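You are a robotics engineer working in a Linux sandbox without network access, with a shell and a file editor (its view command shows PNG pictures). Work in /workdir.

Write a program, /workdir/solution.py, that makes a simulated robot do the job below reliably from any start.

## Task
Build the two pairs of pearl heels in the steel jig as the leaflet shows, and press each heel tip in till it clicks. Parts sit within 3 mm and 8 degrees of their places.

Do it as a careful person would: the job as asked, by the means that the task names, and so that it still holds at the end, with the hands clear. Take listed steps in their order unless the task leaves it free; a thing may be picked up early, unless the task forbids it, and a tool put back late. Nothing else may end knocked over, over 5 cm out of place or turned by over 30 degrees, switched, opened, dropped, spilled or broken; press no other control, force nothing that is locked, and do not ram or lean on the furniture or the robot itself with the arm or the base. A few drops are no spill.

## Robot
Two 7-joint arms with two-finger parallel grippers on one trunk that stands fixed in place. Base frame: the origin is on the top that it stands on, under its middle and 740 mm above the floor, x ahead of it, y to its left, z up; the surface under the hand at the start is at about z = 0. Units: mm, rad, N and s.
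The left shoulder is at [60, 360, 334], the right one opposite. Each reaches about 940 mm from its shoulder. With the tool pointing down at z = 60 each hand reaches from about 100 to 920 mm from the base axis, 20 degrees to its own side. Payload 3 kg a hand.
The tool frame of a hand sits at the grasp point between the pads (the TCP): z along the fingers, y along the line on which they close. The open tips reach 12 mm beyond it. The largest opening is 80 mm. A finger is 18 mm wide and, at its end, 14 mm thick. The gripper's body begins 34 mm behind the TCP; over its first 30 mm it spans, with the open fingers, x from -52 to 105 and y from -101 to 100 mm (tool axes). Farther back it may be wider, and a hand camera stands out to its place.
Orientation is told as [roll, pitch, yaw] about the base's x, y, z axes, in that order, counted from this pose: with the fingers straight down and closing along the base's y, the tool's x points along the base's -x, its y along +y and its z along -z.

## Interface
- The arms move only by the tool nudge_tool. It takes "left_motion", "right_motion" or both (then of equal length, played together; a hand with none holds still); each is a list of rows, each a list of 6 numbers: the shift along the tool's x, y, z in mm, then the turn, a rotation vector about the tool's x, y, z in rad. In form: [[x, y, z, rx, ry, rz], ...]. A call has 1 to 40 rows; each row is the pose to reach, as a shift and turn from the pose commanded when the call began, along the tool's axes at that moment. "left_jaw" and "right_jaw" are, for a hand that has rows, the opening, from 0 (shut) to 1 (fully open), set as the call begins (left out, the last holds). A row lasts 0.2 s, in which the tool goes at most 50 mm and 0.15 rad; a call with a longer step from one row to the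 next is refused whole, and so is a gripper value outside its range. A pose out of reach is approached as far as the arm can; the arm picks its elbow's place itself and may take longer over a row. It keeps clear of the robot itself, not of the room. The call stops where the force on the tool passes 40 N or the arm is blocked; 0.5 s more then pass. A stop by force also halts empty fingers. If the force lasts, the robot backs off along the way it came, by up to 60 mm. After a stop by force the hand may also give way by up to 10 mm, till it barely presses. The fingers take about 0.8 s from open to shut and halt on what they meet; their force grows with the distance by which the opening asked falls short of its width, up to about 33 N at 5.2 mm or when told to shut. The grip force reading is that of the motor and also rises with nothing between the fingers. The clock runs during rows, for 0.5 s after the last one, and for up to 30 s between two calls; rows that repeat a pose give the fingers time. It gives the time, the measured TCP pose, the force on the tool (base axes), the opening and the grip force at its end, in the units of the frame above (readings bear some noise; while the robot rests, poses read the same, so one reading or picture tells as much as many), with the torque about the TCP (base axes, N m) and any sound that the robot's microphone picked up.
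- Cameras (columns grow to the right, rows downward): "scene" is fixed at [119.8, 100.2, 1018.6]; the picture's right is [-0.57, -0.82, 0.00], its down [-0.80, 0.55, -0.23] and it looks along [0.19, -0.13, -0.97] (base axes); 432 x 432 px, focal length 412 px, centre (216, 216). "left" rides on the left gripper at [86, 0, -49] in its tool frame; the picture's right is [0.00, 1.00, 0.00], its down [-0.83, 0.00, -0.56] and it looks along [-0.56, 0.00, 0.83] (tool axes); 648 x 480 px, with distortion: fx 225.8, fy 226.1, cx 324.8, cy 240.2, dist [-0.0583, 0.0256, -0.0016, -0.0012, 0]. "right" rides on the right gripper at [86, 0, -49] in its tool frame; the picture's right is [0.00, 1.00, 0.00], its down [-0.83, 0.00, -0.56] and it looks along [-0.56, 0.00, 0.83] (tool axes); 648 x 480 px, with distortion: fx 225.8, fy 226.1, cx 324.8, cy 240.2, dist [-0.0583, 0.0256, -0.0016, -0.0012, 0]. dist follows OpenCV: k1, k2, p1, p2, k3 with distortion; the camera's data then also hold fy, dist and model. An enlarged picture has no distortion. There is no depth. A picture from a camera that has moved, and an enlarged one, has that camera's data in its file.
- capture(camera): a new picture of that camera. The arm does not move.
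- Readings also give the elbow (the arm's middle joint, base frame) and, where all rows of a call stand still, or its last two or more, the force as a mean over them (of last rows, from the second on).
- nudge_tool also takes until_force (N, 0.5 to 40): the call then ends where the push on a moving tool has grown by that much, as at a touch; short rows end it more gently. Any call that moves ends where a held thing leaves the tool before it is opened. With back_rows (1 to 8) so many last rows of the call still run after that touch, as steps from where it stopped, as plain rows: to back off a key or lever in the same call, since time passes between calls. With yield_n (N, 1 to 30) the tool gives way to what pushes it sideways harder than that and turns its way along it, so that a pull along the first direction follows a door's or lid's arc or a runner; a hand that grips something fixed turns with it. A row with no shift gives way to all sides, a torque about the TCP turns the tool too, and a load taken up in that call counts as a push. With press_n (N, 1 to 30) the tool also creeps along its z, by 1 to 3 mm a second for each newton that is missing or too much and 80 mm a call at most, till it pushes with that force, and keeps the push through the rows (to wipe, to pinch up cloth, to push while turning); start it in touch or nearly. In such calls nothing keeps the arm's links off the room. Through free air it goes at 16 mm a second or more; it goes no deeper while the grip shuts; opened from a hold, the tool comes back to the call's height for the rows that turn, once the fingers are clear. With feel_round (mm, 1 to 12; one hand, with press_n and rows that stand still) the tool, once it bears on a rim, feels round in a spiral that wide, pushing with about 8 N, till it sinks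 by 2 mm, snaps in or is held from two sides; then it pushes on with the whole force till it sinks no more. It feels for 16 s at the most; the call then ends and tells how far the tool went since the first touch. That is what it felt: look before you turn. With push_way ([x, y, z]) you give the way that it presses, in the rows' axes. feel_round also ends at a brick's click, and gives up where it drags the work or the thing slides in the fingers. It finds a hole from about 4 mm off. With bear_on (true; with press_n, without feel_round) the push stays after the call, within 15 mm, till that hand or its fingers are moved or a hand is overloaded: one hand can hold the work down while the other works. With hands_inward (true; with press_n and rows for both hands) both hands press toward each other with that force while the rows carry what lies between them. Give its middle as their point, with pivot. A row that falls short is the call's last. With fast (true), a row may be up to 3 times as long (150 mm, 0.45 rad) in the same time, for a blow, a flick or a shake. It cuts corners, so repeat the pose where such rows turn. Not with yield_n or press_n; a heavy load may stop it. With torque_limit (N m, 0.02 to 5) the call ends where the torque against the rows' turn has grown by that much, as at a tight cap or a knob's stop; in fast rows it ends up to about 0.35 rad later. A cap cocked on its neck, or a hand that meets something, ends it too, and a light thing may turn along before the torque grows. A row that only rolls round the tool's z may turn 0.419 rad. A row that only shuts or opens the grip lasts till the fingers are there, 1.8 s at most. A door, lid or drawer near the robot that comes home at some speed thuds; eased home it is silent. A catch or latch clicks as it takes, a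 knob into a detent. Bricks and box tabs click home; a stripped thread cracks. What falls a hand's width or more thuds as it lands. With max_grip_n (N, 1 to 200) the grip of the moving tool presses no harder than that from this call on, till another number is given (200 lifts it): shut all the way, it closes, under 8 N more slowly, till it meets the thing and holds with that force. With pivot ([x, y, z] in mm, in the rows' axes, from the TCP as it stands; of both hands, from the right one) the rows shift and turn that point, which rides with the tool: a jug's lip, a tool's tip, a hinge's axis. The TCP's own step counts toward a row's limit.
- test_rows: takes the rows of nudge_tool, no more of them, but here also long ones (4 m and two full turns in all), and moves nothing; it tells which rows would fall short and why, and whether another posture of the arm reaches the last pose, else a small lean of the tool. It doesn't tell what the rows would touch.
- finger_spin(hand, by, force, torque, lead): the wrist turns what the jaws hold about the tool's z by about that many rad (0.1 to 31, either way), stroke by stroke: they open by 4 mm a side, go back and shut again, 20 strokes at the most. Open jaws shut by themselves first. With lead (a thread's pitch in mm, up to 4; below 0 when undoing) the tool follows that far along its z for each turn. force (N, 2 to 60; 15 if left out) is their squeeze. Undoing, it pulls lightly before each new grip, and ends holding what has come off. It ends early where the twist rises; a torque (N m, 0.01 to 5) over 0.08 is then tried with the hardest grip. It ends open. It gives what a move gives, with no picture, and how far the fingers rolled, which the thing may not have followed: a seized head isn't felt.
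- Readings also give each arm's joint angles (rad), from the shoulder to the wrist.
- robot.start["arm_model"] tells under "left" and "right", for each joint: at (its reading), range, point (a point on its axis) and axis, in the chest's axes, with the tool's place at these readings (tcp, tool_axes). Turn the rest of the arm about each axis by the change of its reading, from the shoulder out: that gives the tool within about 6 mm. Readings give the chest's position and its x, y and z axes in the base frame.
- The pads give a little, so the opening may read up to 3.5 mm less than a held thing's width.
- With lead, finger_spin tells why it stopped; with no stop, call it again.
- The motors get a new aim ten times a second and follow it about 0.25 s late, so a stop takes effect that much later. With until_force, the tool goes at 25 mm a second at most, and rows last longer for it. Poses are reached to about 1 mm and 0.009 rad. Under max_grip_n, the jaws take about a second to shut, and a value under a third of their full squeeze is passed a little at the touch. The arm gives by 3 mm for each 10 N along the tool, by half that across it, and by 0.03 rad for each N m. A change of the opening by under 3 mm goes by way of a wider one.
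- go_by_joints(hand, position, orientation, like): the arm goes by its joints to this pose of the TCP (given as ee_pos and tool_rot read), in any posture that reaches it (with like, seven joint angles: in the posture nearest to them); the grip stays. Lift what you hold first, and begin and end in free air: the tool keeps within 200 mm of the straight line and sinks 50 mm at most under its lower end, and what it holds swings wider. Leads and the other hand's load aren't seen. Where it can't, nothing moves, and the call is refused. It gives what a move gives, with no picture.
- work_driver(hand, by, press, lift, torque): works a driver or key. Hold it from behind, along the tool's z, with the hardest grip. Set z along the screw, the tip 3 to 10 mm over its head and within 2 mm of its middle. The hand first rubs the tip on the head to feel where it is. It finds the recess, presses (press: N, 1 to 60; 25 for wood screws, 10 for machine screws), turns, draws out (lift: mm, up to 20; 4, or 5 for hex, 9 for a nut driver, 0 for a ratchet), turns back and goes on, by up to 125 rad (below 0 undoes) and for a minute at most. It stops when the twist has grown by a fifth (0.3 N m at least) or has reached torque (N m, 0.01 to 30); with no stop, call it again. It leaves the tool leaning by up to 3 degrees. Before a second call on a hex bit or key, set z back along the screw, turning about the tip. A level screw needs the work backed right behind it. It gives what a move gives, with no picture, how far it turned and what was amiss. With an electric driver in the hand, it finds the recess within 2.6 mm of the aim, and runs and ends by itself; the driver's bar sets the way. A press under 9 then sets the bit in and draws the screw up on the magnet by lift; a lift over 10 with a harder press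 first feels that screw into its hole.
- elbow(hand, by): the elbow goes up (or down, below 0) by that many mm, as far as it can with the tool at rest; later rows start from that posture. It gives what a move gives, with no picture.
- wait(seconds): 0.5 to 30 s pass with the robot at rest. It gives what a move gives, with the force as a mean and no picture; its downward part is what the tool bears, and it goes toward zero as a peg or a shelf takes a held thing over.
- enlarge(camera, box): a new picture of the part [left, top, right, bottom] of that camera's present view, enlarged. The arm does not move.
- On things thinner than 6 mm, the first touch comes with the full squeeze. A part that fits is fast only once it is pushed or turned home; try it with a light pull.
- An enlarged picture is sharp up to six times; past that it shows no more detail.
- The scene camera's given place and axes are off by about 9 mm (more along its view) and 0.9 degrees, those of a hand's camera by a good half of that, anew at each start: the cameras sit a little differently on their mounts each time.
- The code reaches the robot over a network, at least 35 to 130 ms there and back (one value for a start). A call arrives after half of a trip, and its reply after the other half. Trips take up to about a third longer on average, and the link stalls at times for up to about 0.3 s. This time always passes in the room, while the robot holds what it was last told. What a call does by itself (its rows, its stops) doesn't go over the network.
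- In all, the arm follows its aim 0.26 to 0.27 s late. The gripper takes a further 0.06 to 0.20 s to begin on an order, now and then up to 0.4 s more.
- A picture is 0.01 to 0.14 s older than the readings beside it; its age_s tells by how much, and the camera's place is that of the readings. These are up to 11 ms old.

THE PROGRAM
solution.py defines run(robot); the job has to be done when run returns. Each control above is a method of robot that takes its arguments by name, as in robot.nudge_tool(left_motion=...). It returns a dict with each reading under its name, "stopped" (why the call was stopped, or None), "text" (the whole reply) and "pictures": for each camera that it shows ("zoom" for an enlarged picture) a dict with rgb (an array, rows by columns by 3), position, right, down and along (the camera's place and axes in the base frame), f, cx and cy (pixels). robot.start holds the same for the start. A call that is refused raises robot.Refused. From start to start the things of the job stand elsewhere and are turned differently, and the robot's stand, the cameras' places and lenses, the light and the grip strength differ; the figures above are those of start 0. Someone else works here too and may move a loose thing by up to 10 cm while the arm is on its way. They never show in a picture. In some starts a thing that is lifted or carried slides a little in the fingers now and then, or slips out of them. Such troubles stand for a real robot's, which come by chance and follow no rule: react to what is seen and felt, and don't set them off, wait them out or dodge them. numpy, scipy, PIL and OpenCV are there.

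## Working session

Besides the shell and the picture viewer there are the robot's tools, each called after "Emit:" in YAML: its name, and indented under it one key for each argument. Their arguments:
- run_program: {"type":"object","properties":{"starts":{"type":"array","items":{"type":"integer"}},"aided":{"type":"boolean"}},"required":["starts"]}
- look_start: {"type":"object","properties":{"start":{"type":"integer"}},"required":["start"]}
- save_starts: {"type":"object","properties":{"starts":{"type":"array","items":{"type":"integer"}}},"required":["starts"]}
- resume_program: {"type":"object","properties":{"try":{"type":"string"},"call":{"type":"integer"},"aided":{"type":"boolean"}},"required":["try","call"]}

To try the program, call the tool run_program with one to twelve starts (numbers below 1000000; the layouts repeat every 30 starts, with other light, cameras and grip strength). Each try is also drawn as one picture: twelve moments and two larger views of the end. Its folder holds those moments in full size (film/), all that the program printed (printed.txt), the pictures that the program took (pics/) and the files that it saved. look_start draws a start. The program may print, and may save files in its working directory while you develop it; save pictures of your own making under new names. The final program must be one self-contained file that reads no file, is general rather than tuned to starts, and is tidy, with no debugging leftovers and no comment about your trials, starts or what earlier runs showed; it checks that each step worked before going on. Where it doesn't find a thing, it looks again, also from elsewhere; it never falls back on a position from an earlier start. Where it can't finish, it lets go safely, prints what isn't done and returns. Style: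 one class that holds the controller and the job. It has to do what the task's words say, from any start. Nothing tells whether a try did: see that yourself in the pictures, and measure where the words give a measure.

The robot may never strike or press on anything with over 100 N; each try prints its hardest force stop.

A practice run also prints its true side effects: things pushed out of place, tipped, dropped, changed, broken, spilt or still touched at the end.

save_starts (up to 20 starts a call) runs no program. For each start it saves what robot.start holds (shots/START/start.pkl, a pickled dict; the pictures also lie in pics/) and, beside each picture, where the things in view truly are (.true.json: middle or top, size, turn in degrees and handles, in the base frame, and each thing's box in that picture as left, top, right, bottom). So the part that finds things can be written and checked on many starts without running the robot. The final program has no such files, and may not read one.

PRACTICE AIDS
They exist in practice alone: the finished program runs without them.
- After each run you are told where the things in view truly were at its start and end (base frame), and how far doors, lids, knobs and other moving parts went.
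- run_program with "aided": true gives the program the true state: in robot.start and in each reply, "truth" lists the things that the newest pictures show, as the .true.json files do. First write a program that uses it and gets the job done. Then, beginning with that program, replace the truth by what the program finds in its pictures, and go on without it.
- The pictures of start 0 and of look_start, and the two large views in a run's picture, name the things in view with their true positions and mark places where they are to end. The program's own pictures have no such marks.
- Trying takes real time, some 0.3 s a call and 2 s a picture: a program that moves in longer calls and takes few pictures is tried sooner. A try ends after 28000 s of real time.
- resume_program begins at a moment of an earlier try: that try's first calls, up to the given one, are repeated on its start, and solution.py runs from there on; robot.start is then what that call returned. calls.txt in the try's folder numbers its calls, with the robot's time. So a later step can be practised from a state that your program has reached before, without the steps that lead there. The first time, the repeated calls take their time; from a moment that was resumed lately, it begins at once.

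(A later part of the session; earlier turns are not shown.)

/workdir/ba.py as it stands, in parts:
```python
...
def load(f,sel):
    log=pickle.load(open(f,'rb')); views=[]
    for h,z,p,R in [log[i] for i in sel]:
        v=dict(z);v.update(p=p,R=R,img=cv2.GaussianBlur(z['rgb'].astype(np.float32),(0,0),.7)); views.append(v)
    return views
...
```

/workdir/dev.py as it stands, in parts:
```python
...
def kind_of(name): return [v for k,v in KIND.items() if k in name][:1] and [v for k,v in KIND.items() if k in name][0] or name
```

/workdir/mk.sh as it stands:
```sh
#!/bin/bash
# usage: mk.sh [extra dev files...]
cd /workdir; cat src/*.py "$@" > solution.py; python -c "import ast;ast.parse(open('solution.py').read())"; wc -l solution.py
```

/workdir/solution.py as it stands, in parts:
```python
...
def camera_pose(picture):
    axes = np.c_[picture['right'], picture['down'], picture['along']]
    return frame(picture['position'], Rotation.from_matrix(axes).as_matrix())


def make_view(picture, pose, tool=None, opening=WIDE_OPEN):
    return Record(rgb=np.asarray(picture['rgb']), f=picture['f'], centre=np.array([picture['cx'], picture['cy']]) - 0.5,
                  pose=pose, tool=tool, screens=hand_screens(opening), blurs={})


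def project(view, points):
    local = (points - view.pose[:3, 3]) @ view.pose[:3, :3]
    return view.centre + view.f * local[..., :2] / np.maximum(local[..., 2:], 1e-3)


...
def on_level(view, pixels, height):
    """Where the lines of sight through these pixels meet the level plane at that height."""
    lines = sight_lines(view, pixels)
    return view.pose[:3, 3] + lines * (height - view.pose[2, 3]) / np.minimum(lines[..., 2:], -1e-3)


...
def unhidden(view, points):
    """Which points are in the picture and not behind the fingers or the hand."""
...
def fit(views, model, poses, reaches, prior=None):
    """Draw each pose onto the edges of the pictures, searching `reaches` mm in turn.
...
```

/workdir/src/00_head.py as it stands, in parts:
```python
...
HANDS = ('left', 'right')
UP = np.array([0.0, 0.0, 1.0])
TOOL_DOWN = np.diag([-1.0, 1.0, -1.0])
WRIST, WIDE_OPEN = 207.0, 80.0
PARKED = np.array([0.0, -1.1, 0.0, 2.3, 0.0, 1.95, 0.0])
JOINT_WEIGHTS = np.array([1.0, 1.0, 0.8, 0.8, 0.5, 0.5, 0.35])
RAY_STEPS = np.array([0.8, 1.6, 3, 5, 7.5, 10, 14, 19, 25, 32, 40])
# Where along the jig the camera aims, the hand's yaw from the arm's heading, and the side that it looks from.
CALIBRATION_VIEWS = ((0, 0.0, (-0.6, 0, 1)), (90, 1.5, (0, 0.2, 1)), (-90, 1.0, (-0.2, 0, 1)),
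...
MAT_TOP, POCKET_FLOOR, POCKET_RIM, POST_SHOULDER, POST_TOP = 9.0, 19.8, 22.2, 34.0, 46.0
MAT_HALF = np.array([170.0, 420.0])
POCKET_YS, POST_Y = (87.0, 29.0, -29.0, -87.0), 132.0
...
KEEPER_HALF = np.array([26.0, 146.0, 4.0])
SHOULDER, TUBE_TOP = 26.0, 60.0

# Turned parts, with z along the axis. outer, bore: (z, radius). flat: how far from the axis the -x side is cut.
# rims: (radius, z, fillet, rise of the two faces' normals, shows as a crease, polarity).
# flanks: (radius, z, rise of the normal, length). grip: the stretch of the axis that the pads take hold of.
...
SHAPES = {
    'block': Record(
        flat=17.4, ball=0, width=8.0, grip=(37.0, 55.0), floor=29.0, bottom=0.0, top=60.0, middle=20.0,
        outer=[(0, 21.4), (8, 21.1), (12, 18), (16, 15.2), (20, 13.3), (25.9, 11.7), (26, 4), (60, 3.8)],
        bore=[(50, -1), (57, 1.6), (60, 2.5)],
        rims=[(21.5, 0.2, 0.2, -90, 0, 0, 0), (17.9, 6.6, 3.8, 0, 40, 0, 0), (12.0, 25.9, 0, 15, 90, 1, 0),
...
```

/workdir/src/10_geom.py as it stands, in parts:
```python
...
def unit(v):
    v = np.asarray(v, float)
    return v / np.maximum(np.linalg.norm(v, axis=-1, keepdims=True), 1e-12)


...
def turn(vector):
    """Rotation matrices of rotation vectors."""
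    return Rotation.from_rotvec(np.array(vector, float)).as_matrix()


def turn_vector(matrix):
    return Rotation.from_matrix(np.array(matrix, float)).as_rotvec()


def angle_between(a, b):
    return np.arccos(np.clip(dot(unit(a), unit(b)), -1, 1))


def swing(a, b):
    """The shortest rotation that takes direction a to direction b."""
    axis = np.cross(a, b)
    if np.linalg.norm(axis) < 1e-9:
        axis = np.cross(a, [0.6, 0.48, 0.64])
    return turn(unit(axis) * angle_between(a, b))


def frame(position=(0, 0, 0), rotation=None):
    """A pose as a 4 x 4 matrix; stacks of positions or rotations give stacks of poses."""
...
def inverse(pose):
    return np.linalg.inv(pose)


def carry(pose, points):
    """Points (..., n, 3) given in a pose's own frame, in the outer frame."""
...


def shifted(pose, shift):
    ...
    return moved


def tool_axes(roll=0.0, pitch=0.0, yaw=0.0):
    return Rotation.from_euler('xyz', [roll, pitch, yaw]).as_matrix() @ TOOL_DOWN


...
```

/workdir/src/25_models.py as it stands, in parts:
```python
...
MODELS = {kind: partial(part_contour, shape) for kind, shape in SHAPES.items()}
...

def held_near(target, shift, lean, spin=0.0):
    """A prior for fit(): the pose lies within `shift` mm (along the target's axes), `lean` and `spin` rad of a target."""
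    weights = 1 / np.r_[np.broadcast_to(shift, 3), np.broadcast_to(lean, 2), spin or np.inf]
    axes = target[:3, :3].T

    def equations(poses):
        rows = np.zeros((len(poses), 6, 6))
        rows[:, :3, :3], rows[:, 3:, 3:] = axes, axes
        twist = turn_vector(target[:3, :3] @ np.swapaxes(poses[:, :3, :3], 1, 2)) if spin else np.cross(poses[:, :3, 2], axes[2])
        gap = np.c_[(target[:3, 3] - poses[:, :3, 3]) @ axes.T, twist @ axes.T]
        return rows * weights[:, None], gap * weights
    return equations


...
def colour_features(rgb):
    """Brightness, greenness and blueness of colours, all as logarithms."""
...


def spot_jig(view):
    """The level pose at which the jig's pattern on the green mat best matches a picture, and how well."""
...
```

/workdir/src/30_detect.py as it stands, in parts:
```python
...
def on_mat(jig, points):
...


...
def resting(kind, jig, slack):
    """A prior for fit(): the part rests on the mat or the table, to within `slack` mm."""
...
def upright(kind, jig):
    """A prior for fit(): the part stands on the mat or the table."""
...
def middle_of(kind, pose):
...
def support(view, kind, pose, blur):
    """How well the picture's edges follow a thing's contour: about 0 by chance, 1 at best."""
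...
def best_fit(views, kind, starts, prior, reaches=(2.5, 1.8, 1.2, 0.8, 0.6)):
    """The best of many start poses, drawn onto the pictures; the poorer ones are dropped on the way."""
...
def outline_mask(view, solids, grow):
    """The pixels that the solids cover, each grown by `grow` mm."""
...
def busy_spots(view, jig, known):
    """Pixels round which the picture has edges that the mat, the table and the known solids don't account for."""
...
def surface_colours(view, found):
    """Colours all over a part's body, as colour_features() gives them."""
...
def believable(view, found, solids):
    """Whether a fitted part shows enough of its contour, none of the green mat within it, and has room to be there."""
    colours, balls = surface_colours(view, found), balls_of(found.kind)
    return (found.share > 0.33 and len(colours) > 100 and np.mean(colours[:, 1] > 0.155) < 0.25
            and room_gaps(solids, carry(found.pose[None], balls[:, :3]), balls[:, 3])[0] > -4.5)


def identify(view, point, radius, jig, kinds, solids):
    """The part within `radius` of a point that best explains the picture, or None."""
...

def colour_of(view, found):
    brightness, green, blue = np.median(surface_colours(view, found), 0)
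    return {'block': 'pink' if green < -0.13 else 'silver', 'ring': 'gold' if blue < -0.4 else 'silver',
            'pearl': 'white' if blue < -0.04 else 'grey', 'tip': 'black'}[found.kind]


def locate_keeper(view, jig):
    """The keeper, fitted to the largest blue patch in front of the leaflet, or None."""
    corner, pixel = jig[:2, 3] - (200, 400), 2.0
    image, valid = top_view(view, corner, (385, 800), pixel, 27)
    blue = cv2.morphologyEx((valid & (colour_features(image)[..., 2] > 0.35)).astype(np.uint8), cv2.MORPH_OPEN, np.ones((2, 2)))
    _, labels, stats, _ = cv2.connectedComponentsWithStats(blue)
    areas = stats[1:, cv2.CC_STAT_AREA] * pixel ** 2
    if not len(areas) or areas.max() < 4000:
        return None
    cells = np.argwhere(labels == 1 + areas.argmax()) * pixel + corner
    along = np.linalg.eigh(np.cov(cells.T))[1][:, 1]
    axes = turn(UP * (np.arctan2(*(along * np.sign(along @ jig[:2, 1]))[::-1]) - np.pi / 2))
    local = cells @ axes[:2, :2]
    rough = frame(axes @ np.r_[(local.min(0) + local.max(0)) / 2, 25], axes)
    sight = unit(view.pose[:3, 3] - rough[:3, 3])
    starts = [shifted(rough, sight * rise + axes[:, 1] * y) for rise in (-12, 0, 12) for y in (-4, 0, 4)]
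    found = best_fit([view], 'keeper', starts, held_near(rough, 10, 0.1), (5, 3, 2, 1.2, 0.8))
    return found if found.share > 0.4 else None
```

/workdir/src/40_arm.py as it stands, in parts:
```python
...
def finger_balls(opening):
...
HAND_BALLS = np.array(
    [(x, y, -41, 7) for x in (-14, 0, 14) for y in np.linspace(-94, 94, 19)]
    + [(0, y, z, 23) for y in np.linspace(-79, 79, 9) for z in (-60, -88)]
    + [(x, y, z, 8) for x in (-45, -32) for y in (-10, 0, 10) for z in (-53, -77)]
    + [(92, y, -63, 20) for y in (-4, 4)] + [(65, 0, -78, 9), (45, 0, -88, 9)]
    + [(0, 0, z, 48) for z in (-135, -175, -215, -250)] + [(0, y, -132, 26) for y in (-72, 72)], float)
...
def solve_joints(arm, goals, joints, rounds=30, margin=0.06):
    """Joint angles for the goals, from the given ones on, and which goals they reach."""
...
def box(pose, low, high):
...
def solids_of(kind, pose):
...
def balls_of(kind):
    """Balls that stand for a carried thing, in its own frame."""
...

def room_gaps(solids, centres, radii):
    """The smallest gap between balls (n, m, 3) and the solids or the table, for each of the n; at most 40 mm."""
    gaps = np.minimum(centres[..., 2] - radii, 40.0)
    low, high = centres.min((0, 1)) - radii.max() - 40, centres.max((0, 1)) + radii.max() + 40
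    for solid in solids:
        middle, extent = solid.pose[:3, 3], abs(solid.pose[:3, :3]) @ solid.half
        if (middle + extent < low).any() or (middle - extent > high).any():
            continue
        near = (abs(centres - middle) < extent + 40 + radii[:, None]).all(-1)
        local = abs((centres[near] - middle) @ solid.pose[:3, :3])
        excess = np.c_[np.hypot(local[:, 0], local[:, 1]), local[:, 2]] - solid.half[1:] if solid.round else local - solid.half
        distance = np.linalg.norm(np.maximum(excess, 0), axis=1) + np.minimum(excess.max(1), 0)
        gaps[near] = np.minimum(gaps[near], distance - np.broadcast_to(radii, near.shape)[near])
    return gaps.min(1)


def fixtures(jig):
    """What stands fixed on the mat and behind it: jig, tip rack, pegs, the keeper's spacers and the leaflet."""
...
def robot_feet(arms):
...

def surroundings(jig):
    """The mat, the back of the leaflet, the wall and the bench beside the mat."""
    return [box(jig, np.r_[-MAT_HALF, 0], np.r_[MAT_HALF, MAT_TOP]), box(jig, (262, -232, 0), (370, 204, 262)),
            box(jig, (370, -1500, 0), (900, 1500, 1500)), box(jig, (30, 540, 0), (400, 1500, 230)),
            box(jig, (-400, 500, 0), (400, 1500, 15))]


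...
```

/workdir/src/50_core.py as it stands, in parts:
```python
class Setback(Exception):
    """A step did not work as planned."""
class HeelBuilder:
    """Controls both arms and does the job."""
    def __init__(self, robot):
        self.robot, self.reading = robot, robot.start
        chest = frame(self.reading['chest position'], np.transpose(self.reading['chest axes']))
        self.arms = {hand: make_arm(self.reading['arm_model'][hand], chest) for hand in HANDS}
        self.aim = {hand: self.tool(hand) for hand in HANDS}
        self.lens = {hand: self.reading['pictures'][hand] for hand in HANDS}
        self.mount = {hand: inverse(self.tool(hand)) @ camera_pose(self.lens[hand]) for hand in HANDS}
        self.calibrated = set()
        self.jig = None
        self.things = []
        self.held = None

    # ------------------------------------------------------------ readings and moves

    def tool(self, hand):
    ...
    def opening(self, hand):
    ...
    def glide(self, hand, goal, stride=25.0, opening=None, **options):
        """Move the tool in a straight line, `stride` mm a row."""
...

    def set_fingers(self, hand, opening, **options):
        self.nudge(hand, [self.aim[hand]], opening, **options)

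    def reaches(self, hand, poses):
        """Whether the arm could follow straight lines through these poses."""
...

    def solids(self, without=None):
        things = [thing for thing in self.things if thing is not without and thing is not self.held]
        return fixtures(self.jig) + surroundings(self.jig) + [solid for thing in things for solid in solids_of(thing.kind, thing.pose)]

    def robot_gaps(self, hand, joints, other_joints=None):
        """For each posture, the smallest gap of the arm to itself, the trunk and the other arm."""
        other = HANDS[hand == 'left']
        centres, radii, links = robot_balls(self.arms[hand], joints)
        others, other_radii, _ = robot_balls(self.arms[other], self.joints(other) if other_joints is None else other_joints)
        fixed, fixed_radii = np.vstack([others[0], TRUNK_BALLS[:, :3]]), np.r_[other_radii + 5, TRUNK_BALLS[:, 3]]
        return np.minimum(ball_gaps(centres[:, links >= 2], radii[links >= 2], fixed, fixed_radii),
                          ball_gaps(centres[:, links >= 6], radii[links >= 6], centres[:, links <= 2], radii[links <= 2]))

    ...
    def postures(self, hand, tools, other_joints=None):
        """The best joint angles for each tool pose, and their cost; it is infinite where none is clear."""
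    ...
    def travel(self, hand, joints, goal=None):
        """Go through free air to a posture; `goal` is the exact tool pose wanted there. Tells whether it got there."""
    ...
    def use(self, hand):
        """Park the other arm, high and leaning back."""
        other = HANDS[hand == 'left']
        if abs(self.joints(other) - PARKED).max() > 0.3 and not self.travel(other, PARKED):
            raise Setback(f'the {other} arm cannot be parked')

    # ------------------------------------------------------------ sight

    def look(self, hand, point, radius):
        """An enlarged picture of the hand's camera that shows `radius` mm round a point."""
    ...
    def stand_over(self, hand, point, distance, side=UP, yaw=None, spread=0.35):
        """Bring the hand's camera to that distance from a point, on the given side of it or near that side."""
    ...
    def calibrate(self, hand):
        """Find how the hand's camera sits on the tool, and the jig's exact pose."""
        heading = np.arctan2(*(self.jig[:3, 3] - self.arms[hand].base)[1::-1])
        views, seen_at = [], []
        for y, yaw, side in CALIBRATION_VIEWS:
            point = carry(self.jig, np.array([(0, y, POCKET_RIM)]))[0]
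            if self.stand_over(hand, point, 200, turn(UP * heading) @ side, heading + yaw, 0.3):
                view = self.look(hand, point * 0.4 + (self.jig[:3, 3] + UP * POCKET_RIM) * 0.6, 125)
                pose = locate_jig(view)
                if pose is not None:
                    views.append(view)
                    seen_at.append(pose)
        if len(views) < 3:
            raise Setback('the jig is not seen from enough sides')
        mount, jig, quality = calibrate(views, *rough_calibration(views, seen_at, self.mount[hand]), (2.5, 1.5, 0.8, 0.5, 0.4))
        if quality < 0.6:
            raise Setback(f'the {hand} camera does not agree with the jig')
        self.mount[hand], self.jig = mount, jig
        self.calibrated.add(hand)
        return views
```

View /workdir/v/a.png

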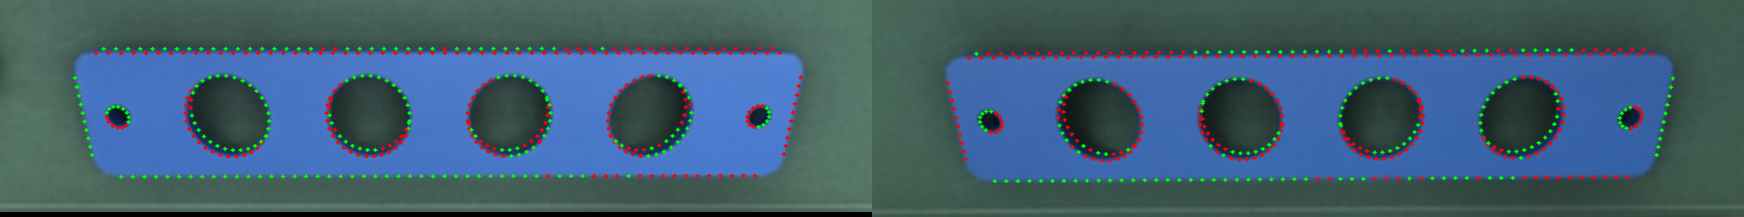

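```bash
cd /workdir && python - <<'EOF'
s=open('src/30_detect.py').read()
s=s.replace('''    """Whether a fitted part shows enough of its contour, none of the green mat within it, and has room to be there."""
    colours, balls = surface_colours(view, found), balls_of(found.kind)
    return (found.share > 0.33 and len(colours) > 100''','''    """Whether a fitted part shows enough of its contour, none of the green mat within it, and has room to be there."""
    colours, balls = surface_colours(view, found), balls_of(found.kind)
    found.trust = (found.share + support(view, found.kind, found.pose, 0.3)) / 2
    return (found.trust > 0.33 and len(colours) > 100''')
s=s.replace('''def colour_of(view, found):
    brightness, green, blue = np.median(surface_colours(view, found), 0)
    return {'block': 'pink' if green < -0.13 else 'silver', 'ring': 'gold' if blue < -0.4 else 'silver',
            'pearl': 'white' if blue < -0.04 else 'grey', 'tip': 'black'}[found.kind]
''','''def refit(views, thing, jig):
    """A part's pose from close pictures; it is taken to stand upright unless a lean fits clearly better."""
    free = best_fit(views, thing.kind, thing.pose, resting(thing.kind, jig, 3), FINE)
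    start = frame(free.pose[:3, 3], swing(free.pose[:3, 2], UP) @ free.pose[:3, :3])
    standing = best_fit(views, thing.kind, start, upright(thing.kind, jig), FINE)
    return standing if 1.15 * standing.merit > free.merit else free


def mat_colour(views):
    colours = np.concatenate([colour_features(view.rgb[::4, ::4]).reshape(-1, 3) for view in views])
    return np.median(colours[colours[:, 1] > 0.13], 0)


def colour_of(view, found, mat):
    """The name of a part's colour, judged against that of the mat."""
    brightness, green, blue = np.median(surface_colours(view, found), 0) - mat * (1, 0, 1)
    return {'block': 'pink' if green < -0.12 else 'silver', 'ring': 'gold' if blue < -0.42 else 'silver',
            'pearl': 'white' if brightness - 2 * blue > 0.33 else 'grey', 'tip': 'black'}[found.kind]
''')
s=s.replace('''    found = best_fit([view], 'keeper', starts, held_near(rough, 10, 0.1), (5, 3, 2, 1.2, 0.8))
    return found if found.share > 0.4 else None''','''    level, leaning = (best_fit([view], 'keeper', starts, held_near(rough, 10, lean), (5, 3, 2, 1.2, 0.8)) for lean in (0.001, 0.1))
    found = level if 1.5 * level.merit > leaning.merit else leaning
    return found if found.share > 0.3 else None''')
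open('src/30_detect.py','w').write(s)

s=open('src/25_models.py').read()
s=s.replace('''def held_near(target, shift, lean, spin=0.0):
    """A prior for fit(): the pose lies within `shift` mm (along the target's axes), `lean` and `spin` rad of a target."""
    weights = 1 / np.r_[np.broadcast_to(shift, 3), np.broadcast_to(lean, 2), spin or np.inf]
    axes = target[:3, :3].T
''','''def model_above(kind, height):
    """The model of what shows of a thing over that height."""
    def contour(eye):
        points, across, seen, polarity, length = MODELS[kind](eye)
        return points, across, seen & (points[..., 2] > height), polarity, length
    return contour


def held_near(target, shift, lean, spin=0.0, side=None):
    """A prior for fit(): the pose lies within `shift` mm, `lean` and `spin` rad of a target.

    These count along the target's axes, or with its y axis turned toward `side`.
    """
    weights = 1 / np.r_[np.broadcast_to(shift, 3), np.broadcast_to(lean, 2), spin or np.inf]
    axes = (target if side is None else spun_toward(target, side))[:3, :3].T
''')
open('src/25_models.py','w').write(s)

s=open('src/10_geom.py').read()
s=s.replace('''def tool_axes(''','''def spins(count):
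    return frame(rotation=turn(np.arange(count)[:, None] * 2 * np.pi / count * UP))


def spun_toward(pose, side):
    """The pose turned about its own z axis till its y axis comes nearest to a direction."""
    x, y, _ = side @ pose[:3, :3]
    return pose @ frame(rotation=turn(UP * np.arctan2(-x, y)))


def tool_axes(''')
open('src/10_geom.py','w').write(s)

s=open('src/00_head.py').read()
s=s.replace("# Where along the jig","FINE = (1.2, 0.8, 0.5, 0.35)\n# Where along the jig")
s=s.replace("SHOULDER, TUBE_TOP = 26.0, 60.0\n","SHOULDER, TUBE_TOP = 26.0, 60.0\nKIT = {('block', 'pink'): 2, ('block', 'silver'): 2, ('ring', 'gold'): 2, ('ring', 'silver'): 2,\n       ('pearl', 'white'): 2, ('pearl', 'grey'): 2, ('tip', 'black'): 4}\n")
open('src/00_head.py','w').write(s)

s=open('src/50_core.py').read()
s=s.replace("        self.calibrated = set()\n","        self.mat = {}\n").replace("        self.calibrated.add(hand)\n        return views","        self.mat[hand] = mat_colour(views)")
s=s.replace("        self.things = []\n","        self.things = []\n        self.blemishes = []\n")
s=s.replace("other_radii + 5","other_radii + 12")
s=s.replace('''    def solids(self, without=None):
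        things = [thing for thing in self.things if thing is not without and thing is not self.held]
        return fixtures(self.jig) + surroundings(self.jig) + [solid for thing in things for solid in solids_of(thing.kind, thing.pose)]
''','''    def kit_solids(self, without=None):
        things = [thing for thing in self.things if thing is not without and thing is not self.held]
        return fixtures(self.jig) + [solid for thing in things for solid in solids_of(thing.kind, thing.pose)]

    def solids(self):
        return self.kit_solids() + surroundings(self.jig)
''')
s=s.replace('''        """Park the other arm, high and leaning back."""''','''        """Make a hand ready for work: park the other arm, high and leaning back, and calibrate the camera."""''')
s=s.replace('''            raise Setback(f'the {other} arm cannot be parked')
''','''            raise Setback(f'the {other} arm cannot be parked')
        if hand not in self.mat:
            self.calibrate(hand)
''')
s=s.replace('''    def set_fingers(''','''    def steer(self, hand, goal, stride=2.0, **options):
        """Like glide(), but make up for what the arm lags behind its aim."""
        self.aim[hand] = self.tool(hand)
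        return self.glide(hand, goal, stride, **options)

    def set_fingers(''')
open('src/50_core.py','w').write(s)

s=open('src/40_arm.py').read()
s=s.replace('''def surroundings(jig):
    """The mat, the back of the leaflet, the wall and the bench beside the mat."""
    return [box(jig, np.r_[-MAT_HALF, 0], np.r_[MAT_HALF, MAT_TOP]), box(jig, (262, -232, 0), (370, 204, 262)),''','''def mat_solid(jig):
    return box(jig, np.r_[-MAT_HALF, 0], np.r_[MAT_HALF, MAT_TOP])


def surroundings(jig):
    """The back of the leaflet, the wall and the bench beside the mat."""
    return [box(jig, (262, -232, 0), (370, 204, 262)),''')
open('src/40_arm.py','w').write(s)
EOF
cat > src/45_grips.py <<'EOF'


# ---------------------------------------------------------------- grips and places

def grips(kind):
    """Ways to hold a part with the pads parallel to its axis: its poses in the tool's frame, and their costs."""
    shape = SHAPES[kind]
    lean, x, z = (one.ravel() for one in np.meshgrid(np.radians(np.arange(-60, 61, 15)), (-6, -3, 0, 3, 6), (0, 3, 6, 7.5, 9, 10.5)))
    axes = turn(lean[:, None] * (0, 1, 0)) @ TOOL_DOWN
    poses = frame(np.c_[x, 0 * x, z] - np.mean(shape.grip) * axes[:, :, 2], axes)
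    line = carry(poses, np.linspace(*shape.grip, 21)[:, None] * UP)
    covered = ((abs(line[..., 0]) < 8.5) & (line[..., 2] > -7) & (line[..., 2] < 11.8)).mean(1)
    lowest = carry(inverse(poses), np.array([(-9.0, 0, 12), (9, 0, 12)]))[..., 2].min(1)
    good = (covered > 0.55) & (lowest > shape.floor - 0.01)
    return poses[good], (3 * (1 - covered) + 1.2 * abs(lean) + 0.06 * abs(x) + 0.03 * z)[good]


def grasps(thing):
    """Tool poses from which a lying or standing part can be taken, their costs, and which of its grips each has."""
    poses, costs = grips(thing.kind)
    level = spun_toward(thing.pose, np.cross(UP, thing.pose[:3, 2]) + (0, 1e-3, 0))
    tools = (level @ spins(24)[:, None] @ inverse(poses)).reshape(-1, 4, 4)
    index = np.tile(np.arange(len(poses)), 24)
    tilt, bank = angle_between(tools[:, :3, 2], -UP), abs(tools[:, 2, 1])
    costs = costs[index] + 0.5 * tilt + 1.2 * tilt ** 2 + 2 * bank
    if thing.kind == 'block':
        costs += 0.6 * np.maximum(tools[:, :3, 0] @ thing.pose[:3, 0], 0)
    order = [k for k in np.argsort(costs) if tilt[k] < 1.1 and bank[k] < 0.45]
    return tools[order], costs[order], index[order]


def way_up(tools):
    """The steepest way out along the pads."""
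    return unit(UP - tools[..., :3, 1] * tools[..., 2:3, 1])


def placings(kind, target, grip):
    """Tool poses that bring a held thing to a target."""
    return target @ spins({'block': 1, 'keeper': 2}.get(kind, 24)) @ inverse(grip)


def leaflet_steps():
    """The places of the parts, in the leaflet's order. entry: how far over its place a part first meets its seat."""
    def place(kind, colour, y, bottom, entry):
        height = bottom - (SHAPES[kind].bottom if kind in SHAPES else -KEEPER_HALF[2])
        return Record(kind=kind, colour=colour, y=y, height=height, entry=entry, thing=None)

    shoulder, mouth = POCKET_FLOOR + SHOULDER, POCKET_FLOOR + TUBE_TOP
    heels = list(zip(POCKET_YS, ('pink', 'pink', 'silver', 'silver')))
    steps = [place('block', colour, y, POCKET_FLOOR, POCKET_RIM - POCKET_FLOOR) for y, colour in heels]
    steps.append(place('keeper', 'blue', 0, POST_SHOULDER, POST_TOP - POST_SHOULDER))
    stacks = {'pink': (('ring', 'gold', 0), ('pearl', 'white', 7.5)), 'silver': (('pearl', 'grey', 0), ('ring', 'silver', 26))}
    for layer in (0, 1):
        for y, heel in heels:
            kind, colour, rise = stacks[heel][layer]
            steps.append(place(kind, colour, y, shoulder + rise, mouth - shoulder - rise))
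    return steps + [place('tip', 'black', y, mouth - PIN_LENGTH, PIN_LENGTH) for y in POCKET_YS]
EOF
sed -i 's/^SHOULDER, TUBE_TOP = 26.0, 60.0/SHOULDER, TUBE_TOP, PIN_LENGTH = 26.0, 60.0, 11.9/' src/00_head.py
cat > src/60_find.py <<'EOF'

    # ------------------------------------------------------------ keeping track of the loose things

    def loose(self, kind=None, colour=None):
        return [thing for thing in self.things if not thing.placed and thing is not self.held
                and kind in (None, thing.kind) and colour in (None, thing.colour)]

    def forget(self, things):
        self.things = [thing for thing in self.things if not any(thing is other for other in things)]

    def examine(self, hand, point, radius, kinds=tuple(SHAPES)):
        """Look closely for a part round a point and note it. Returns it, with the picture as its view, or None."""
        view = self.look(hand, point, radius + 22 + 12 * (kinds == ('block',)))
        fixed = fixtures(self.jig) + robot_feet(self.arms.values()) + [
            solid for thing in self.things if thing.placed or thing.kind == 'keeper' for solid in solids_of(thing.kind, thing.pose)]
        found = identify(view, point, radius, self.jig, kinds, fixed)
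        if found is None:
            return None
        middle = middle_of(found.kind, found.pose)
        rivals = [thing for thing in self.loose() if thing.kind in SHAPES and np.linalg.norm(
            (middle_of(thing.kind, thing.pose) - middle)[:2]) < 17]
        if any(thing.kind != found.kind and thing.merit > found.merit and support(view, thing.kind, thing.pose, 0.5) > 0.4 for thing in rivals):
            return None
        self.forget(rivals)
        found.colour, found.placed, found.view = colour_of(view, found, self.mat[hand]), False, view
        found.tries = max([thing.tries for thing in rivals], default=0)
        self.things.append(found)
        return found

    def scan(self, hand, point, radius):
        """Bring the list of loose parts up to date round a point."""
        view = self.look(hand, point, radius)
        standing = robot_feet(self.arms.values())
        for thing in self.loose():
            middle = middle_of(thing.kind, thing.pose)
            corners = middle + np.array([(20, 0, 0), (-20, 0, 0), (0, 20, 0), (0, -20, 0)])
            if thing.kind in SHAPES and unhidden(view, corners).all() and support(view, thing.kind, thing.pose, 0.8) < 0.3:
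                column, row = project(view, middle).astype(int)
                if not outline_mask(view, self.kit_solids(thing) + standing, 10)[row, column]:
                    self.forget([thing])
        examined = []
        for pixel in busy_spots(view, self.jig, self.kit_solids() + standing):
            spot = on_level(view, pixel, 15)
            if abs(spot - point)[:2].max() > radius or any(np.linalg.norm(spot - other) < 12 for other in self.blemishes):
                continue
            if not outline_mask(view, examined, 5)[pixel[1], pixel[0]]:
                found = self.examine(hand, spot, 26)
                if found:
                    examined += solids_of(found.kind, found.pose)
                else:
                    self.blemishes.append(spot)

    def missing(self):
        """How many parts of the kit are not accounted for."""
        sure = [(thing.kind, thing.colour) for thing in self.things if thing.trust > 0.45]
        return sum(max(count - sure.count(sort), 0) for sort, count in KIT.items())

    def survey(self, hand, side=UP):
        """Scan the bench, field by field, till the kit is complete."""
        self.blemishes = []
        for k, y in enumerate((-337, -112, 112, 337)):
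            for x in (-190, 55)[::1 - 2 * (k % 2)]:
                point = carry(self.jig, np.array([(x, y, 10.0)]))[0]
                if self.missing() and self.stand_over(hand, point, 340, side):
                    self.scan(hand, point, 160)

    def find_keeper(self, hand):
        for side in ((-0.3, 0, 1), (-0.2, 0.5, 1), (-0.2, -0.5, 1)):
            point = carry(self.jig, np.array([(90, 0, 25.0)]))[0]
            if self.stand_over(hand, point, 360, side):
                found = locate_keeper(self.look(hand, point, 230), self.jig)
                if found:
                    self.forget(self.loose('keeper'))
                    found.colour, found.placed, found.trust, found.tries = 'blue', False, 1.0, 0
                    self.things.append(found)
                    return found
        raise Setback('the keeper is not found')
EOF
cat > src/70_pick.py <<'EOF'

    # ------------------------------------------------------------ picking up

    def target(self, step):
        """Where a step's part is to end: in the jig, or on the tube of the block that stands there."""
        pose = self.jig @ frame((0, step.y, step.height))
        if step.kind not in ('block', 'keeper'):
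            pose[:2, 3] = self.steps[POCKET_YS.index(step.y)].thing.pose[:2, 3]
        return pose

    def crowding(self, tools, ways, opening, without):
        """A cost for tool poses where the hand has little room on its way in; infinite where it has none."""
        balls = np.vstack([HAND_BALLS + (0, 0, 0, 2.5), finger_balls(opening)])
        ground = room_gaps([mat_solid(self.jig)], carry(tools, balls[:, :3]), balls[:, 3])
        solids = self.kit_solids(without) + surroundings(self.jig) + robot_feet(self.arms.values())
        gaps = np.min([room_gaps(solids, carry(shifted(tools, ways * rise), balls[:, :3]), balls[:, 3], -40)
                       for rise in (0, 12, 30, 60)], 0)
        return np.where((ground > 0.6) & (gaps > 1.2), 1.5 * np.maximum(1 - gaps / 9, 0) ** 2, np.inf)

    def best_placing(self, hand, step, thing, grip, near=None):
        """The best tool pose at which to put a held thing in its place, with its posture and cost."""
        tools = placings(step.kind, self.target(step), grip)
        released = shifted(tools, UP * (PIN_LENGTH / 2 if step.kind == 'tip' else 0))
        costs = self.crowding(released, UP, width_of(step.kind) + 8, thing)
        joints = np.zeros((len(tools), 7))
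        clear = np.isfinite(costs)
        if clear.any():
            joints[clear], effort = self.postures(hand, tools[clear], PARKED)
            costs[clear] += effort + (0 if near is None else 0.2 * np.linalg.norm((joints[clear] - near) * JOINT_WEIGHTS, axis=1))
        k = costs.argmin()
        return Record(tool=tools[k], joints=joints[k], cost=costs[k])

    def best_grasp(self, hand, step, thing):
        """The best way for a hand to take a part so that it can put it in its place, or None."""
        tools, costs, index = grasps(thing)
        best, placing_costs = None, {}
        for first in range(0, len(tools), 96):
            if best and costs[first] + best.beyond > best.cost - 0.3:
                break
            some = np.arange(first, min(first + 96, len(tools)))
            roomy, tight = (self.crowding(tools[some], way_up(tools[some]), width_of(thing.kind) + play, thing) for play in (14, 6))
            play, total = np.where(roomy <= tight + 0.7, 14, 6), costs[some] + np.minimum(roomy, tight + 0.7)
            some, play, total = (one[np.isfinite(total)] for one in (some, play, total))
            if not len(some):
                continue
            joints, effort = self.postures(hand, tools[some], PARKED)
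            total += effort + 0.2 * np.linalg.norm((joints - self.joints(hand)) * JOINT_WEIGHTS, axis=1)
            for k in np.argsort(total)[:10]:
                if total[k] < (best.cost if best else np.inf):
                    key = some[k] if thing.kind == 'block' else index[some[k]]
                    if key not in placing_costs:
                        placing_costs[key] = self.best_placing(hand, step, thing, inverse(tools[some[k]]) @ thing.pose).cost
                    if total[k] + placing_costs[key] < (best.cost if best else np.inf):
                        best = Record(hand=hand, thing=thing, tool=tools[some[k]], joints=joints[k], opening=width_of(thing.kind) + play[k],
                                      cost=total[k] + placing_costs[key], beyond=0.5 * (total[k] - costs[some[k]] + placing_costs[key]))
        return best

    def hover(self, hand, plan, shift):
        """Bring the tool to a planned pose, shifted."""
        goal = shifted(plan.tool, shift)
        joints, solved = solve_joints(self.arms[hand], goal[None], plan.joints[None])
        if not solved[0]:
            raise Setback('no posture over the place')
        if abs(joints[0] - self.joints(hand)).max() < 0.35:
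            arrived = self.glide(hand, goal) is None
        else:
            arrived = self.travel(hand, joints[0], goal)
        if not arrived:
            raise Setback(f'the {hand} hand did not get there')

    def choose_grasp(self, step):
        """The best grasp among the parts that would do for a step, preferring the hand that is at work."""
        plans = []
        for thing in self.loose(step.kind, step.colour):
            for hand in sorted(HANDS, key=lambda one: one != self.hand):
                near = np.linalg.norm(thing.pose[:3, 3] - self.arms[hand].base) < 860
                if near and (hand == self.hand or not any(plan.cost < 2.2 for plan in plans)):
                    plan = self.best_grasp(hand, step, thing)
                    if plan:
                        plan.cost += 1.0 * (hand != self.hand) + 20 * max(0.5 - thing.trust, 0) + 1.5 * thing.tries
                        plans.append(plan)
        return min(plans, key=lambda plan: plan.cost, default=None)

    def take(self, step):
        """Pick up a part for a step."""
        plan = self.choose_grasp(step)
        if plan is None:
            raise Setback(f'no {step.colour} {step.kind} can be taken')
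        hand, thing = plan.hand, plan.thing
        self.use(hand)
        self.hover(hand, plan, way_up(plan.tool) * HOVER)
        middle = middle_of(thing.kind, thing.pose)
        self.scan(hand, middle, 130)
        thing = self.examine(hand, middle, 12, (step.kind,))
        if thing is None or thing.colour != step.colour:
            self.forget([plan.thing])
            raise Setback(f'the {step.colour} {step.kind} is no longer there')
        thing.tries += 1
        plan = self.best_grasp(hand, step, thing)
        if plan is None:
            raise Setback(f'the {step.colour} {step.kind} cannot be taken')
        way = way_up(plan.tool)
        self.hover(hand, plan, way * HOVER)
        if not self.reaches(hand, [plan.tool]) or self.glide(hand, shifted(plan.tool, way * 45), 20, plan.opening):
            raise Setback('the way down is not free')
        before = middle_of(thing.kind, thing.pose)
        found = refit([thing.view, self.look(hand, before, 25 + 20 * (thing.kind == 'block'))], thing, self.jig)
        log('take', step.kind, step.colour, 'trust %.2f share %.2f' % (thing.trust, found.share), before, middle_of(thing.kind, found.pose) - before, found.pose[:3, 2], 'cost %.2f' % plan.cost)
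        if found.share < 0.35:
            raise Setback(f'the {step.colour} {step.kind} has moved')
        thing.pose = found.pose
        self.grasp(hand, thing, shifted(plan.tool, middle_of(thing.kind, thing.pose) - before), way)

    def grasp(self, hand, thing, tool, way):
        """Go down to a grasp pose, shut the fingers and lift."""
        self.glide(hand, shifted(tool, way * 20), 12)
        self.steer(hand, shifted(tool, way * 5), 5, until_force=6)
        self.steer(hand, tool, 2, until_force=6)
        if np.linalg.norm(self.tool(hand)[:3, 3] - tool[:3, 3]) > 2:
            raise Setback('the fingers met something')
        self.set_fingers(hand, 0)
        if not self.holds(hand, thing.kind):
            self.set_fingers(hand, width_of(thing.kind) + 14)
            raise Setback(f'the fingers missed the {thing.kind}')
        self.held, thing.grip = thing, inverse(self.tool(hand)) @ thing.pose
        thing.grip[1, 3] -= middle_of(thing.kind, thing.grip)[1]
        self.glide(hand, shifted(tool, way * 12), 4)
        self.glide(hand, shifted(tool, way * HOVER), 20)

    def holds(self, hand, kind):
        return -4.2 < self.opening(hand) - width_of(kind) < 2.5
EOF
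python - <<'EOF'
s=open('/workdir/src/40_arm.py').read()
s=s.replace('''def room_gaps(solids, centres, radii):
    """The smallest gap between balls (n, m, 3) and the solids or the table, for each of the n; at most 40 mm."""
    gaps = np.minimum(centres[..., 2] - radii, 40.0)''','''def room_gaps(solids, centres, radii, floor=0.0):
    """The smallest gap between balls (n, m, 3) and the solids or a floor, for each of the n; at most 40 mm."""
    gaps = np.minimum(centres[..., 2] - radii - floor, 40.0)''')
open('/workdir/src/40_arm.py','w').write(s)
s=open('/workdir/src/45_grips.py').read()
s=s.replace('''def grips(kind):''','''def width_of(kind):
    return SHAPES[kind].width if kind in SHAPES else 2 * KEEPER_HALF[0]


def grips(kind):''')
open('/workdir/src/45_grips.py','w').write(s)
s=open('/workdir/src/00_head.py').read()
s=s.replace("WRIST, WIDE_OPEN = 207.0, 80.0","WRIST, WIDE_OPEN, HOVER = 207.0, 80.0, 110.0")
open('/workdir/src/00_head.py','w').write(s)
s=open('/workdir/src/50_core.py').read()
s=s.replace("        self.held = None\n","        self.held = None\n        self.hand = None\n        self.steps = leaflet_steps()\n")
s=s.replace("        if hand not in self.mat:\n","        self.hand = hand\n        if hand not in self.mat:\n")
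open('/workdir/src/50_core.py','w').write(s)
EOF
cat > src/80_place.py <<'EOF'

    # ------------------------------------------------------------ putting in place

    def study_load(self, hand, view):
        """Measure how the held part sits in the fingers."""
        thing = self.held
        expected, side = view.tool @ thing.grip, view.tool[:3, 1]
        across = 0.1 if thing.kind == 'pearl' else 0.02
        slides = [expected @ frame(UP * slide) for slide in (0, -3, -6)]
        found = best_fit([view], thing.kind, slides, held_near(expected, (3, 1, 3), (across, 0.1), side=side), (3, 2) + FINE)
        grip = inverse(view.tool) @ found.pose
        log('load', thing.kind, 'share %.2f' % found.share, grip[:3, 3], 'd', (grip - thing.grip)[:3, 3], 'turn', turn_vector(grip[:3, :3] @ thing.grip[:3, :3].T))
        view.fits = [(thing.kind, found.pose)]
        if found.share < 0.3:
            raise Setback(f'the {thing.kind} is not seen in the fingers')
        thing.grip = grip

    def study_seat(self, step, view):
        """Where the step's part has to go, by a close picture of the pocket or the tube."""
        target = self.target(step)
        if step.kind == 'block':
            return target
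        block = self.steps[POCKET_YS.index(step.y)].thing
        model = model_above('block', TUBE_TOP - min(step.entry, 15) * (step.kind != 'tip') - 0.5)
        poses, _, share = fit([view], model, block.pose, FINE, held_near(block.pose, (1, 1, 0.02), 0.0002, 0.001))
        log('seat', 'share %.2f' % share[0], poses[0, :3, 3] - block.pose[:3, 3])
        view.fits.append(('block', poses[0]))
        if share[0] > 0.4:
            target[:2, 3] = poses[0, :2, 3]
        return target

    def put(self, step):
        """Bring the held part to its place and let go."""
        hand, thing = self.hand, self.held
        plan = self.best_placing(hand, step, thing, thing.grip, self.joints(hand))
        if not np.isfinite(plan.cost):
            raise Setback('no way to the place')
        self.hover(hand, plan, UP * (HOVER + 10 - step.height - SHAPES[step.kind].bottom))
        self.study_load(hand, self.look(hand, middle_of(thing.kind, self.tool(hand) @ thing.grip), 22 + 22 * (step.kind == 'block')))

        def tool_for(target):
            if step.kind != 'block':
                target = spun_toward(target, (plan.tool @ thing.grip)[:3, 1])
            return target @ inverse(thing.grip)

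        self.glide(hand, shifted(tool_for(self.target(step)), UP * (step.entry + 14)), 15)
        view = self.look(hand, middle_of(thing.kind, self.tool(hand) @ thing.grip) - UP * 10, 32 + 22 * (step.kind == 'block'))
        self.study_load(hand, view)
        tool = tool_for(self.study_seat(step, view))
        for rise in (8, 4.5, 2):
            self.steer(hand, shifted(tool, UP * (step.entry + rise)), 1.5)
            log('err', (self.tool(hand) @ thing.grip - tool @ thing.grip)[:3, 3] - UP * (step.entry + rise))
        stopped = self.steer(hand, shifted(tool, UP * -1.5), 1.5, until_force=5)
        log('put', stopped, (self.tool(hand) @ thing.grip - tool @ thing.grip)[:3, 3])
        self.let_go(hand, step)

    def let_go(self, hand, step):
        thing = self.held
        self.set_fingers(hand, width_of(step.kind) + 10)
        self.held, step.thing = None, thing
        thing.pose, thing.placed = self.target(step), True
        self.glide(hand, shifted(self.aim[hand], UP * 45), 12)
        view = self.look(hand, middle_of(thing.kind, thing.pose), 28 + 22 * (step.kind == 'block'))
        found = best_fit([view], thing.kind, thing.pose, held_near(thing.pose, 3, 0.05), (3, 2) + FINE)
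        view.fits = [(thing.kind, found.pose)]
        log('placed', step.kind, 'share %.2f' % found.share, (found.pose - thing.pose)[:3, 3], turn_vector(found.pose[:3, :3] @ thing.pose[:3, :3].T))
        if step.kind == 'block':
            thing.pose = best_fit([view], thing.kind, thing.pose, held_near(thing.pose, (3, 3, 0.02), 0.0005), FINE).pose
        self.glide(hand, shifted(self.aim[hand], UP * max(150 - self.aim[hand][2, 3], 1)), 25)
EOF
cat > src/90_job.py <<'EOF'

    # ------------------------------------------------------------ the job

    def get_ready(self):
        """Find the jig, calibrate a camera on it and take stock of the bench."""
        picture = self.reading['pictures']['scene']
        _, self.jig = spot_jig(make_view(picture, camera_pose(picture)))
        for hand in HANDS:
            self.glide(hand, shifted(self.aim[hand], UP * max(380 - self.aim[hand][2, 3], 0)), 40)
        self.use('left' if self.jig[1, 3] > 0 else 'right')
        self.find_keeper(self.hand)
        self.survey(self.hand)
EOF
cat > w/spy.py <<'EOF'


import pickle, time, io, sys, base64, zlib, traceback
np.set_printoptions(precision=2, suppress=True, linewidth=200)
LOGF = open('log.txt', 'w')
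def log(*a): print(*a, file=LOGF, flush=True)
class Spy:
    def __init__(s, robot, n=0):
        s.r, s.start, s.Refused, s.n, s.truth, s.all = robot, robot.start, robot.Refused, n, None, {}
    def __getattr__(s, name):
        def call(**kw):
            s.n += 1
            try: r = getattr(s.r, name)(**kw)
            except s.r.Refused as e:
                log(s.n, name, 'REFUSED', e, {k: (np.round(v, 3).tolist() if k != 'hand' else v) for k, v in kw.items() if 'motion' not in k}); raise
            s.truth = r.get('truth')
            if name == 'test_rows' and 'short' in r['text']: log(s.n, r['text'])
            if name in ('go_by_joints', 'nudge_tool', 'wait'):
                h = kw.get('hand') or ('left' if 'left_motion' in kw else 'right')
                extra = {k: v for k, v in r.items() if k not in ('t', 'text', 'pictures', 'stopped', 'truth') and not k.startswith(('left', 'right', 'chest'))}
                log(' ', s.n, name[:2], h[0], 't', round(r['t']), r[h + '_ee_pos'], r[h + '_tool_rot'], 'F', r[h + '_contact_force'], 'w', r[h + '_width'], r[h + '_finger_force'],
                    {k: (round(v, 2) if isinstance(v, float) else v) for k, v in kw.items() if 'motion' not in k and k not in ('hand', 'position', 'orientation', 'like')} or '', r['stopped'] or '', extra or '')
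            return r
        return call
def slim(v):
    return Record(**{**vars(v), 'blurs': {}})
VIEWS = []
_look = HeelBuilder.look
def look_and_keep(self, hand, point, radius):
    for old in VIEWS[-3:-2]: old.blurs = {}
    v = _look(self, hand, point, radius); v.n = self.robot.n; v.by = sys._getframe(1).f_code.co_name; v.point = np.array(point)
    v.truth = self.robot.truth; v.held = self.held and (self.held.kind, self.held.grip.copy()); VIEWS.append(v)
    return v
HeelBuilder.look = look_and_keep
def save_views(b):
    out = []
    for v in VIEWS:
        v = slim(v); v.jpg = cv2.imencode('.jpg', v.rgb, [cv2.IMWRITE_JPEG_QUALITY, 97, cv2.IMWRITE_JPEG_SAMPLING_FACTOR, cv2.IMWRITE_JPEG_SAMPLING_FACTOR_444])[1]; v.rgb = None; out.append(v)
    pickle.dump(dict(views=out, jig=b.jig, mount=b.mount), open('views.pkl', 'wb'))
STATES = {}
def checkpoint(b, tag):
    for t in b.things: t.view = None
    d = {k: v for k, v in vars(b).items() if k not in ('robot', 'reading')}
    d['lens'] = {h: {**l, 'rgb': np.zeros((480, 648, 0))} for h, l in b.lens.items()}
    d['reading'] = {k: v for k, v in b.reading.items() if k not in ('pictures', 'truth', 'arm_model')}
    STATES[b.robot.n] = pickle.dumps(d); pickle.dump(STATES, open('states.pkl', 'wb'))
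    log('== CHECKPOINT', b.robot.n, tag, 'cpu %.0f' % time.process_time())
def builder(robot):
    if RESUME is None: return HeelBuilder(Spy(robot))
    b = HeelBuilder.__new__(HeelBuilder); vars(b).update(pickle.loads(zlib.decompress(base64.b64decode(RESUME[1])))); b.robot = Spy(robot, RESUME[0])
    return b
RESUME = None
EOF
cat > w/e2.py <<'EOF'
def run(robot):
    b = builder(robot)
    try:
        if b.jig is None:
            b.get_ready()
            for t in b.things: log(t.kind, t.colour, t.pose[:3, 3], t.pose[:3, 2], '%.2f' % t.trust)
            checkpoint(b, 'ready')
        for step in b.steps[:4]:
            if step.thing: continue
            b.take(step); checkpoint(b, 'taken'); b.put(step); checkpoint(b, 'put')
    except Exception:
        log(traceback.format_exc()); print(traceback.format_exc()[-300:])
    save_views(b)
EOF
cat > w/res.py <<'EOF'
import sys,pickle,base64,zlib
S=pickle.load(open(f'runs/{sys.argv[1]}/states.pkl','rb')); n=int(sys.argv[2])
open('solution.py','a').write(f"\nRESUME = ({n}, {base64.b64encode(zlib.compress(S[n]))!r})\n")
EOF
./mk.sh w/spy.py w/e2.py
```

```text
1644 solution.py
```

```bash
cd /workdir && cat > w/plan.py <<'EOF'
from dev import *
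import sys,json,time
def log(*a): pass
def truth_things(n):
    T={}
    for c in ('scene','left','right'):
        for x in json.load(open(f'shots/{n}/pics/000_{c}.true.json'))['things']: T[(x['name'],tuple(x['centre']))]=x
    return list(T.values())
JY={**{k:4 for k in (0,5,7,9,10,13,15,17)},**{k:104 for k in (1,4,14,18,19)},12:-96,8:-196,16:-196,2:-296,3:-296,6:-296,11:-396}
def world(n):
    st=pickle.load(open(f'shots/{n}/start.pkl','rb')); b=HeelBuilder(Record(start=st)); b.jig=frame((351,JY[n],0)); rng=np.random.default_rng(n)
    for x in truth_things(n):
        k=kind_of(x['name'])
        if k not in SHAPES: continue
        t=np.radians(x['tilt']); c=np.array(x['centre'],float)
        way=np.array([-1.,0,0]) if abs(c[0]-181)<30 and x['tilt']<50 else np.array([1.,0,0]) if abs(c[0]-521)<25 and x['tilt']<50 else turn(UP*rng.uniform(0,6.3))[:,0]
        ax=way*np.sin(t)+UP*np.cos(t); R=swing(UP,ax)@turn(UP*np.radians(x['yaw']+90))
        o=c-ax*(SHAPES[k].top+SHAPES[k].bottom)/2
        if not x['tilt']: o[2]=MAT_TOP*on_mat(b.jig,o)-SHAPES[k].bottom
        b.things.append(Record(kind=k,colour=x['name'].split()[0] if k!='tip' else 'black',pose=frame(o,R),placed=False,trust=1,tries=0))
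    b.things.append(Record(kind='keeper',colour='blue',pose=b.jig@frame((115,0,25)),placed=False,trust=1,tries=0))
    b.hand='left' if JY[n]>0 else 'right'
    return b
if __name__=='__main__':
  for n in map(int,sys.argv[1:]):
    b=world(n); out=[]; t0=time.time()
    for step in b.steps:
        if step.kind=='keeper': th=b.loose('keeper')[0]
        else:
            if not b.loose(step.kind,step.colour): out.append('-'); continue
            plan=b.choose_grasp(step)
            if plan is None: out.append('NONE%s'%[t.pose[:3,3].round() for t in b.loose(step.kind,step.colour)]); th=b.loose(step.kind,step.colour)[0]
            else:
                th=plan.thing; b.hand=plan.hand; b.reading[plan.hand+'_joint angles']=plan.joints
                out.append('%s%s%.1f%s'%(step.kind[0],plan.hand[0].upper(),plan.cost,'/%d'%np.degrees(angle_between(plan.tool[:3,2],-UP)) if plan.tool[2,2]>-.99 else ''))
        step.thing=th; th.pose=b.target(step); th.placed=True
    print(n,' '.join(out),'%.0fs'%(time.time()-t0),flush=True)
EOF
export OMP_NUM_THREADS=1 OPENBLAS_NUM_THREADS=1; (./py w/plan.py 0 1 2 3 4 5 6 7 8 9 > /tmp/a.txt 2>&1 &  ./py w/plan.py 10 11 12 13 14 15 16 17 18 19 > /tmp/b.txt 2>&1; wait); cat /tmp/a.txt /tmp/b.txt
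```

```text
Still running in the background as job /tmp/bash_jobs.1000/e5a4473810b7 (pid 2898).
```

```bash
cat /tmp/a.txt /tmp/b.txt; uptime
```

```text
0 bL1.2 bL2.2/14 bL1.3/12 bR2.6/14 rR1.7 rR1.9 pR0.7 pR1.8/14 pR0.8 pR1.4/15 rR2.1 rR2.2 tR1.2 tR1.1 tL2.2 - 46s
1 bL1.4/14 bL1.4 bL0.9 bL1.8/14 rR2.7 rR4.2/15 pR0.9 pR1.1 pR1.0 pR2.3/14 rR2.3 rL2.9 tL1.9/15 tR2.2 tR1.1 - 105s
2 bR2.0 bR2.8/29 bL1.9 bR3.2/14 rL2.7 rL3.8/14 pL0.9 pR3.9/29 pR1.3/15 pR1.8/14 rL2.6 rR4.5 tR1.7/14 tR2.1/14 tL2.6 - 210s
10 bL0.9 bL1.0 bL0.9 bR2.1 - - pR1.0 pR1.6 pR0.8 - - - - - - - 11s
11 bL1.9 bR3.3/14 bR1.8/14 bR4.2 rR3.7/13 rL5.2/14 pL1.6/14 pR2.9/14 pR1.8/14 pR2.8/14 rR3.4 rR3.5 tL1.9 tL0.8 tR3.8/15 - 279s
12 bR1.1 bR2.8/29 bR1.4 bL3.6/14 rL2.0 rL2.6 pR2.3 - pR1.5 - rR2.2 rL2.3 tL1.2 tL1.3/14 tL2.1 NONE[array([267., -65.,  18.])] 99s
13 bL1.1 bL1.9/15 bL0.8 bL1.7/12 rL1.9 rL2.5 pL0.9 pL0.8 pL0.9 pL1.2 rL1.6 rL1.7 tL0.9 tL1.5 tL3.3 - 61s
 20:54:55 up  1:50,  0 users,  load average: 2.00, 1.77, 1.30
```

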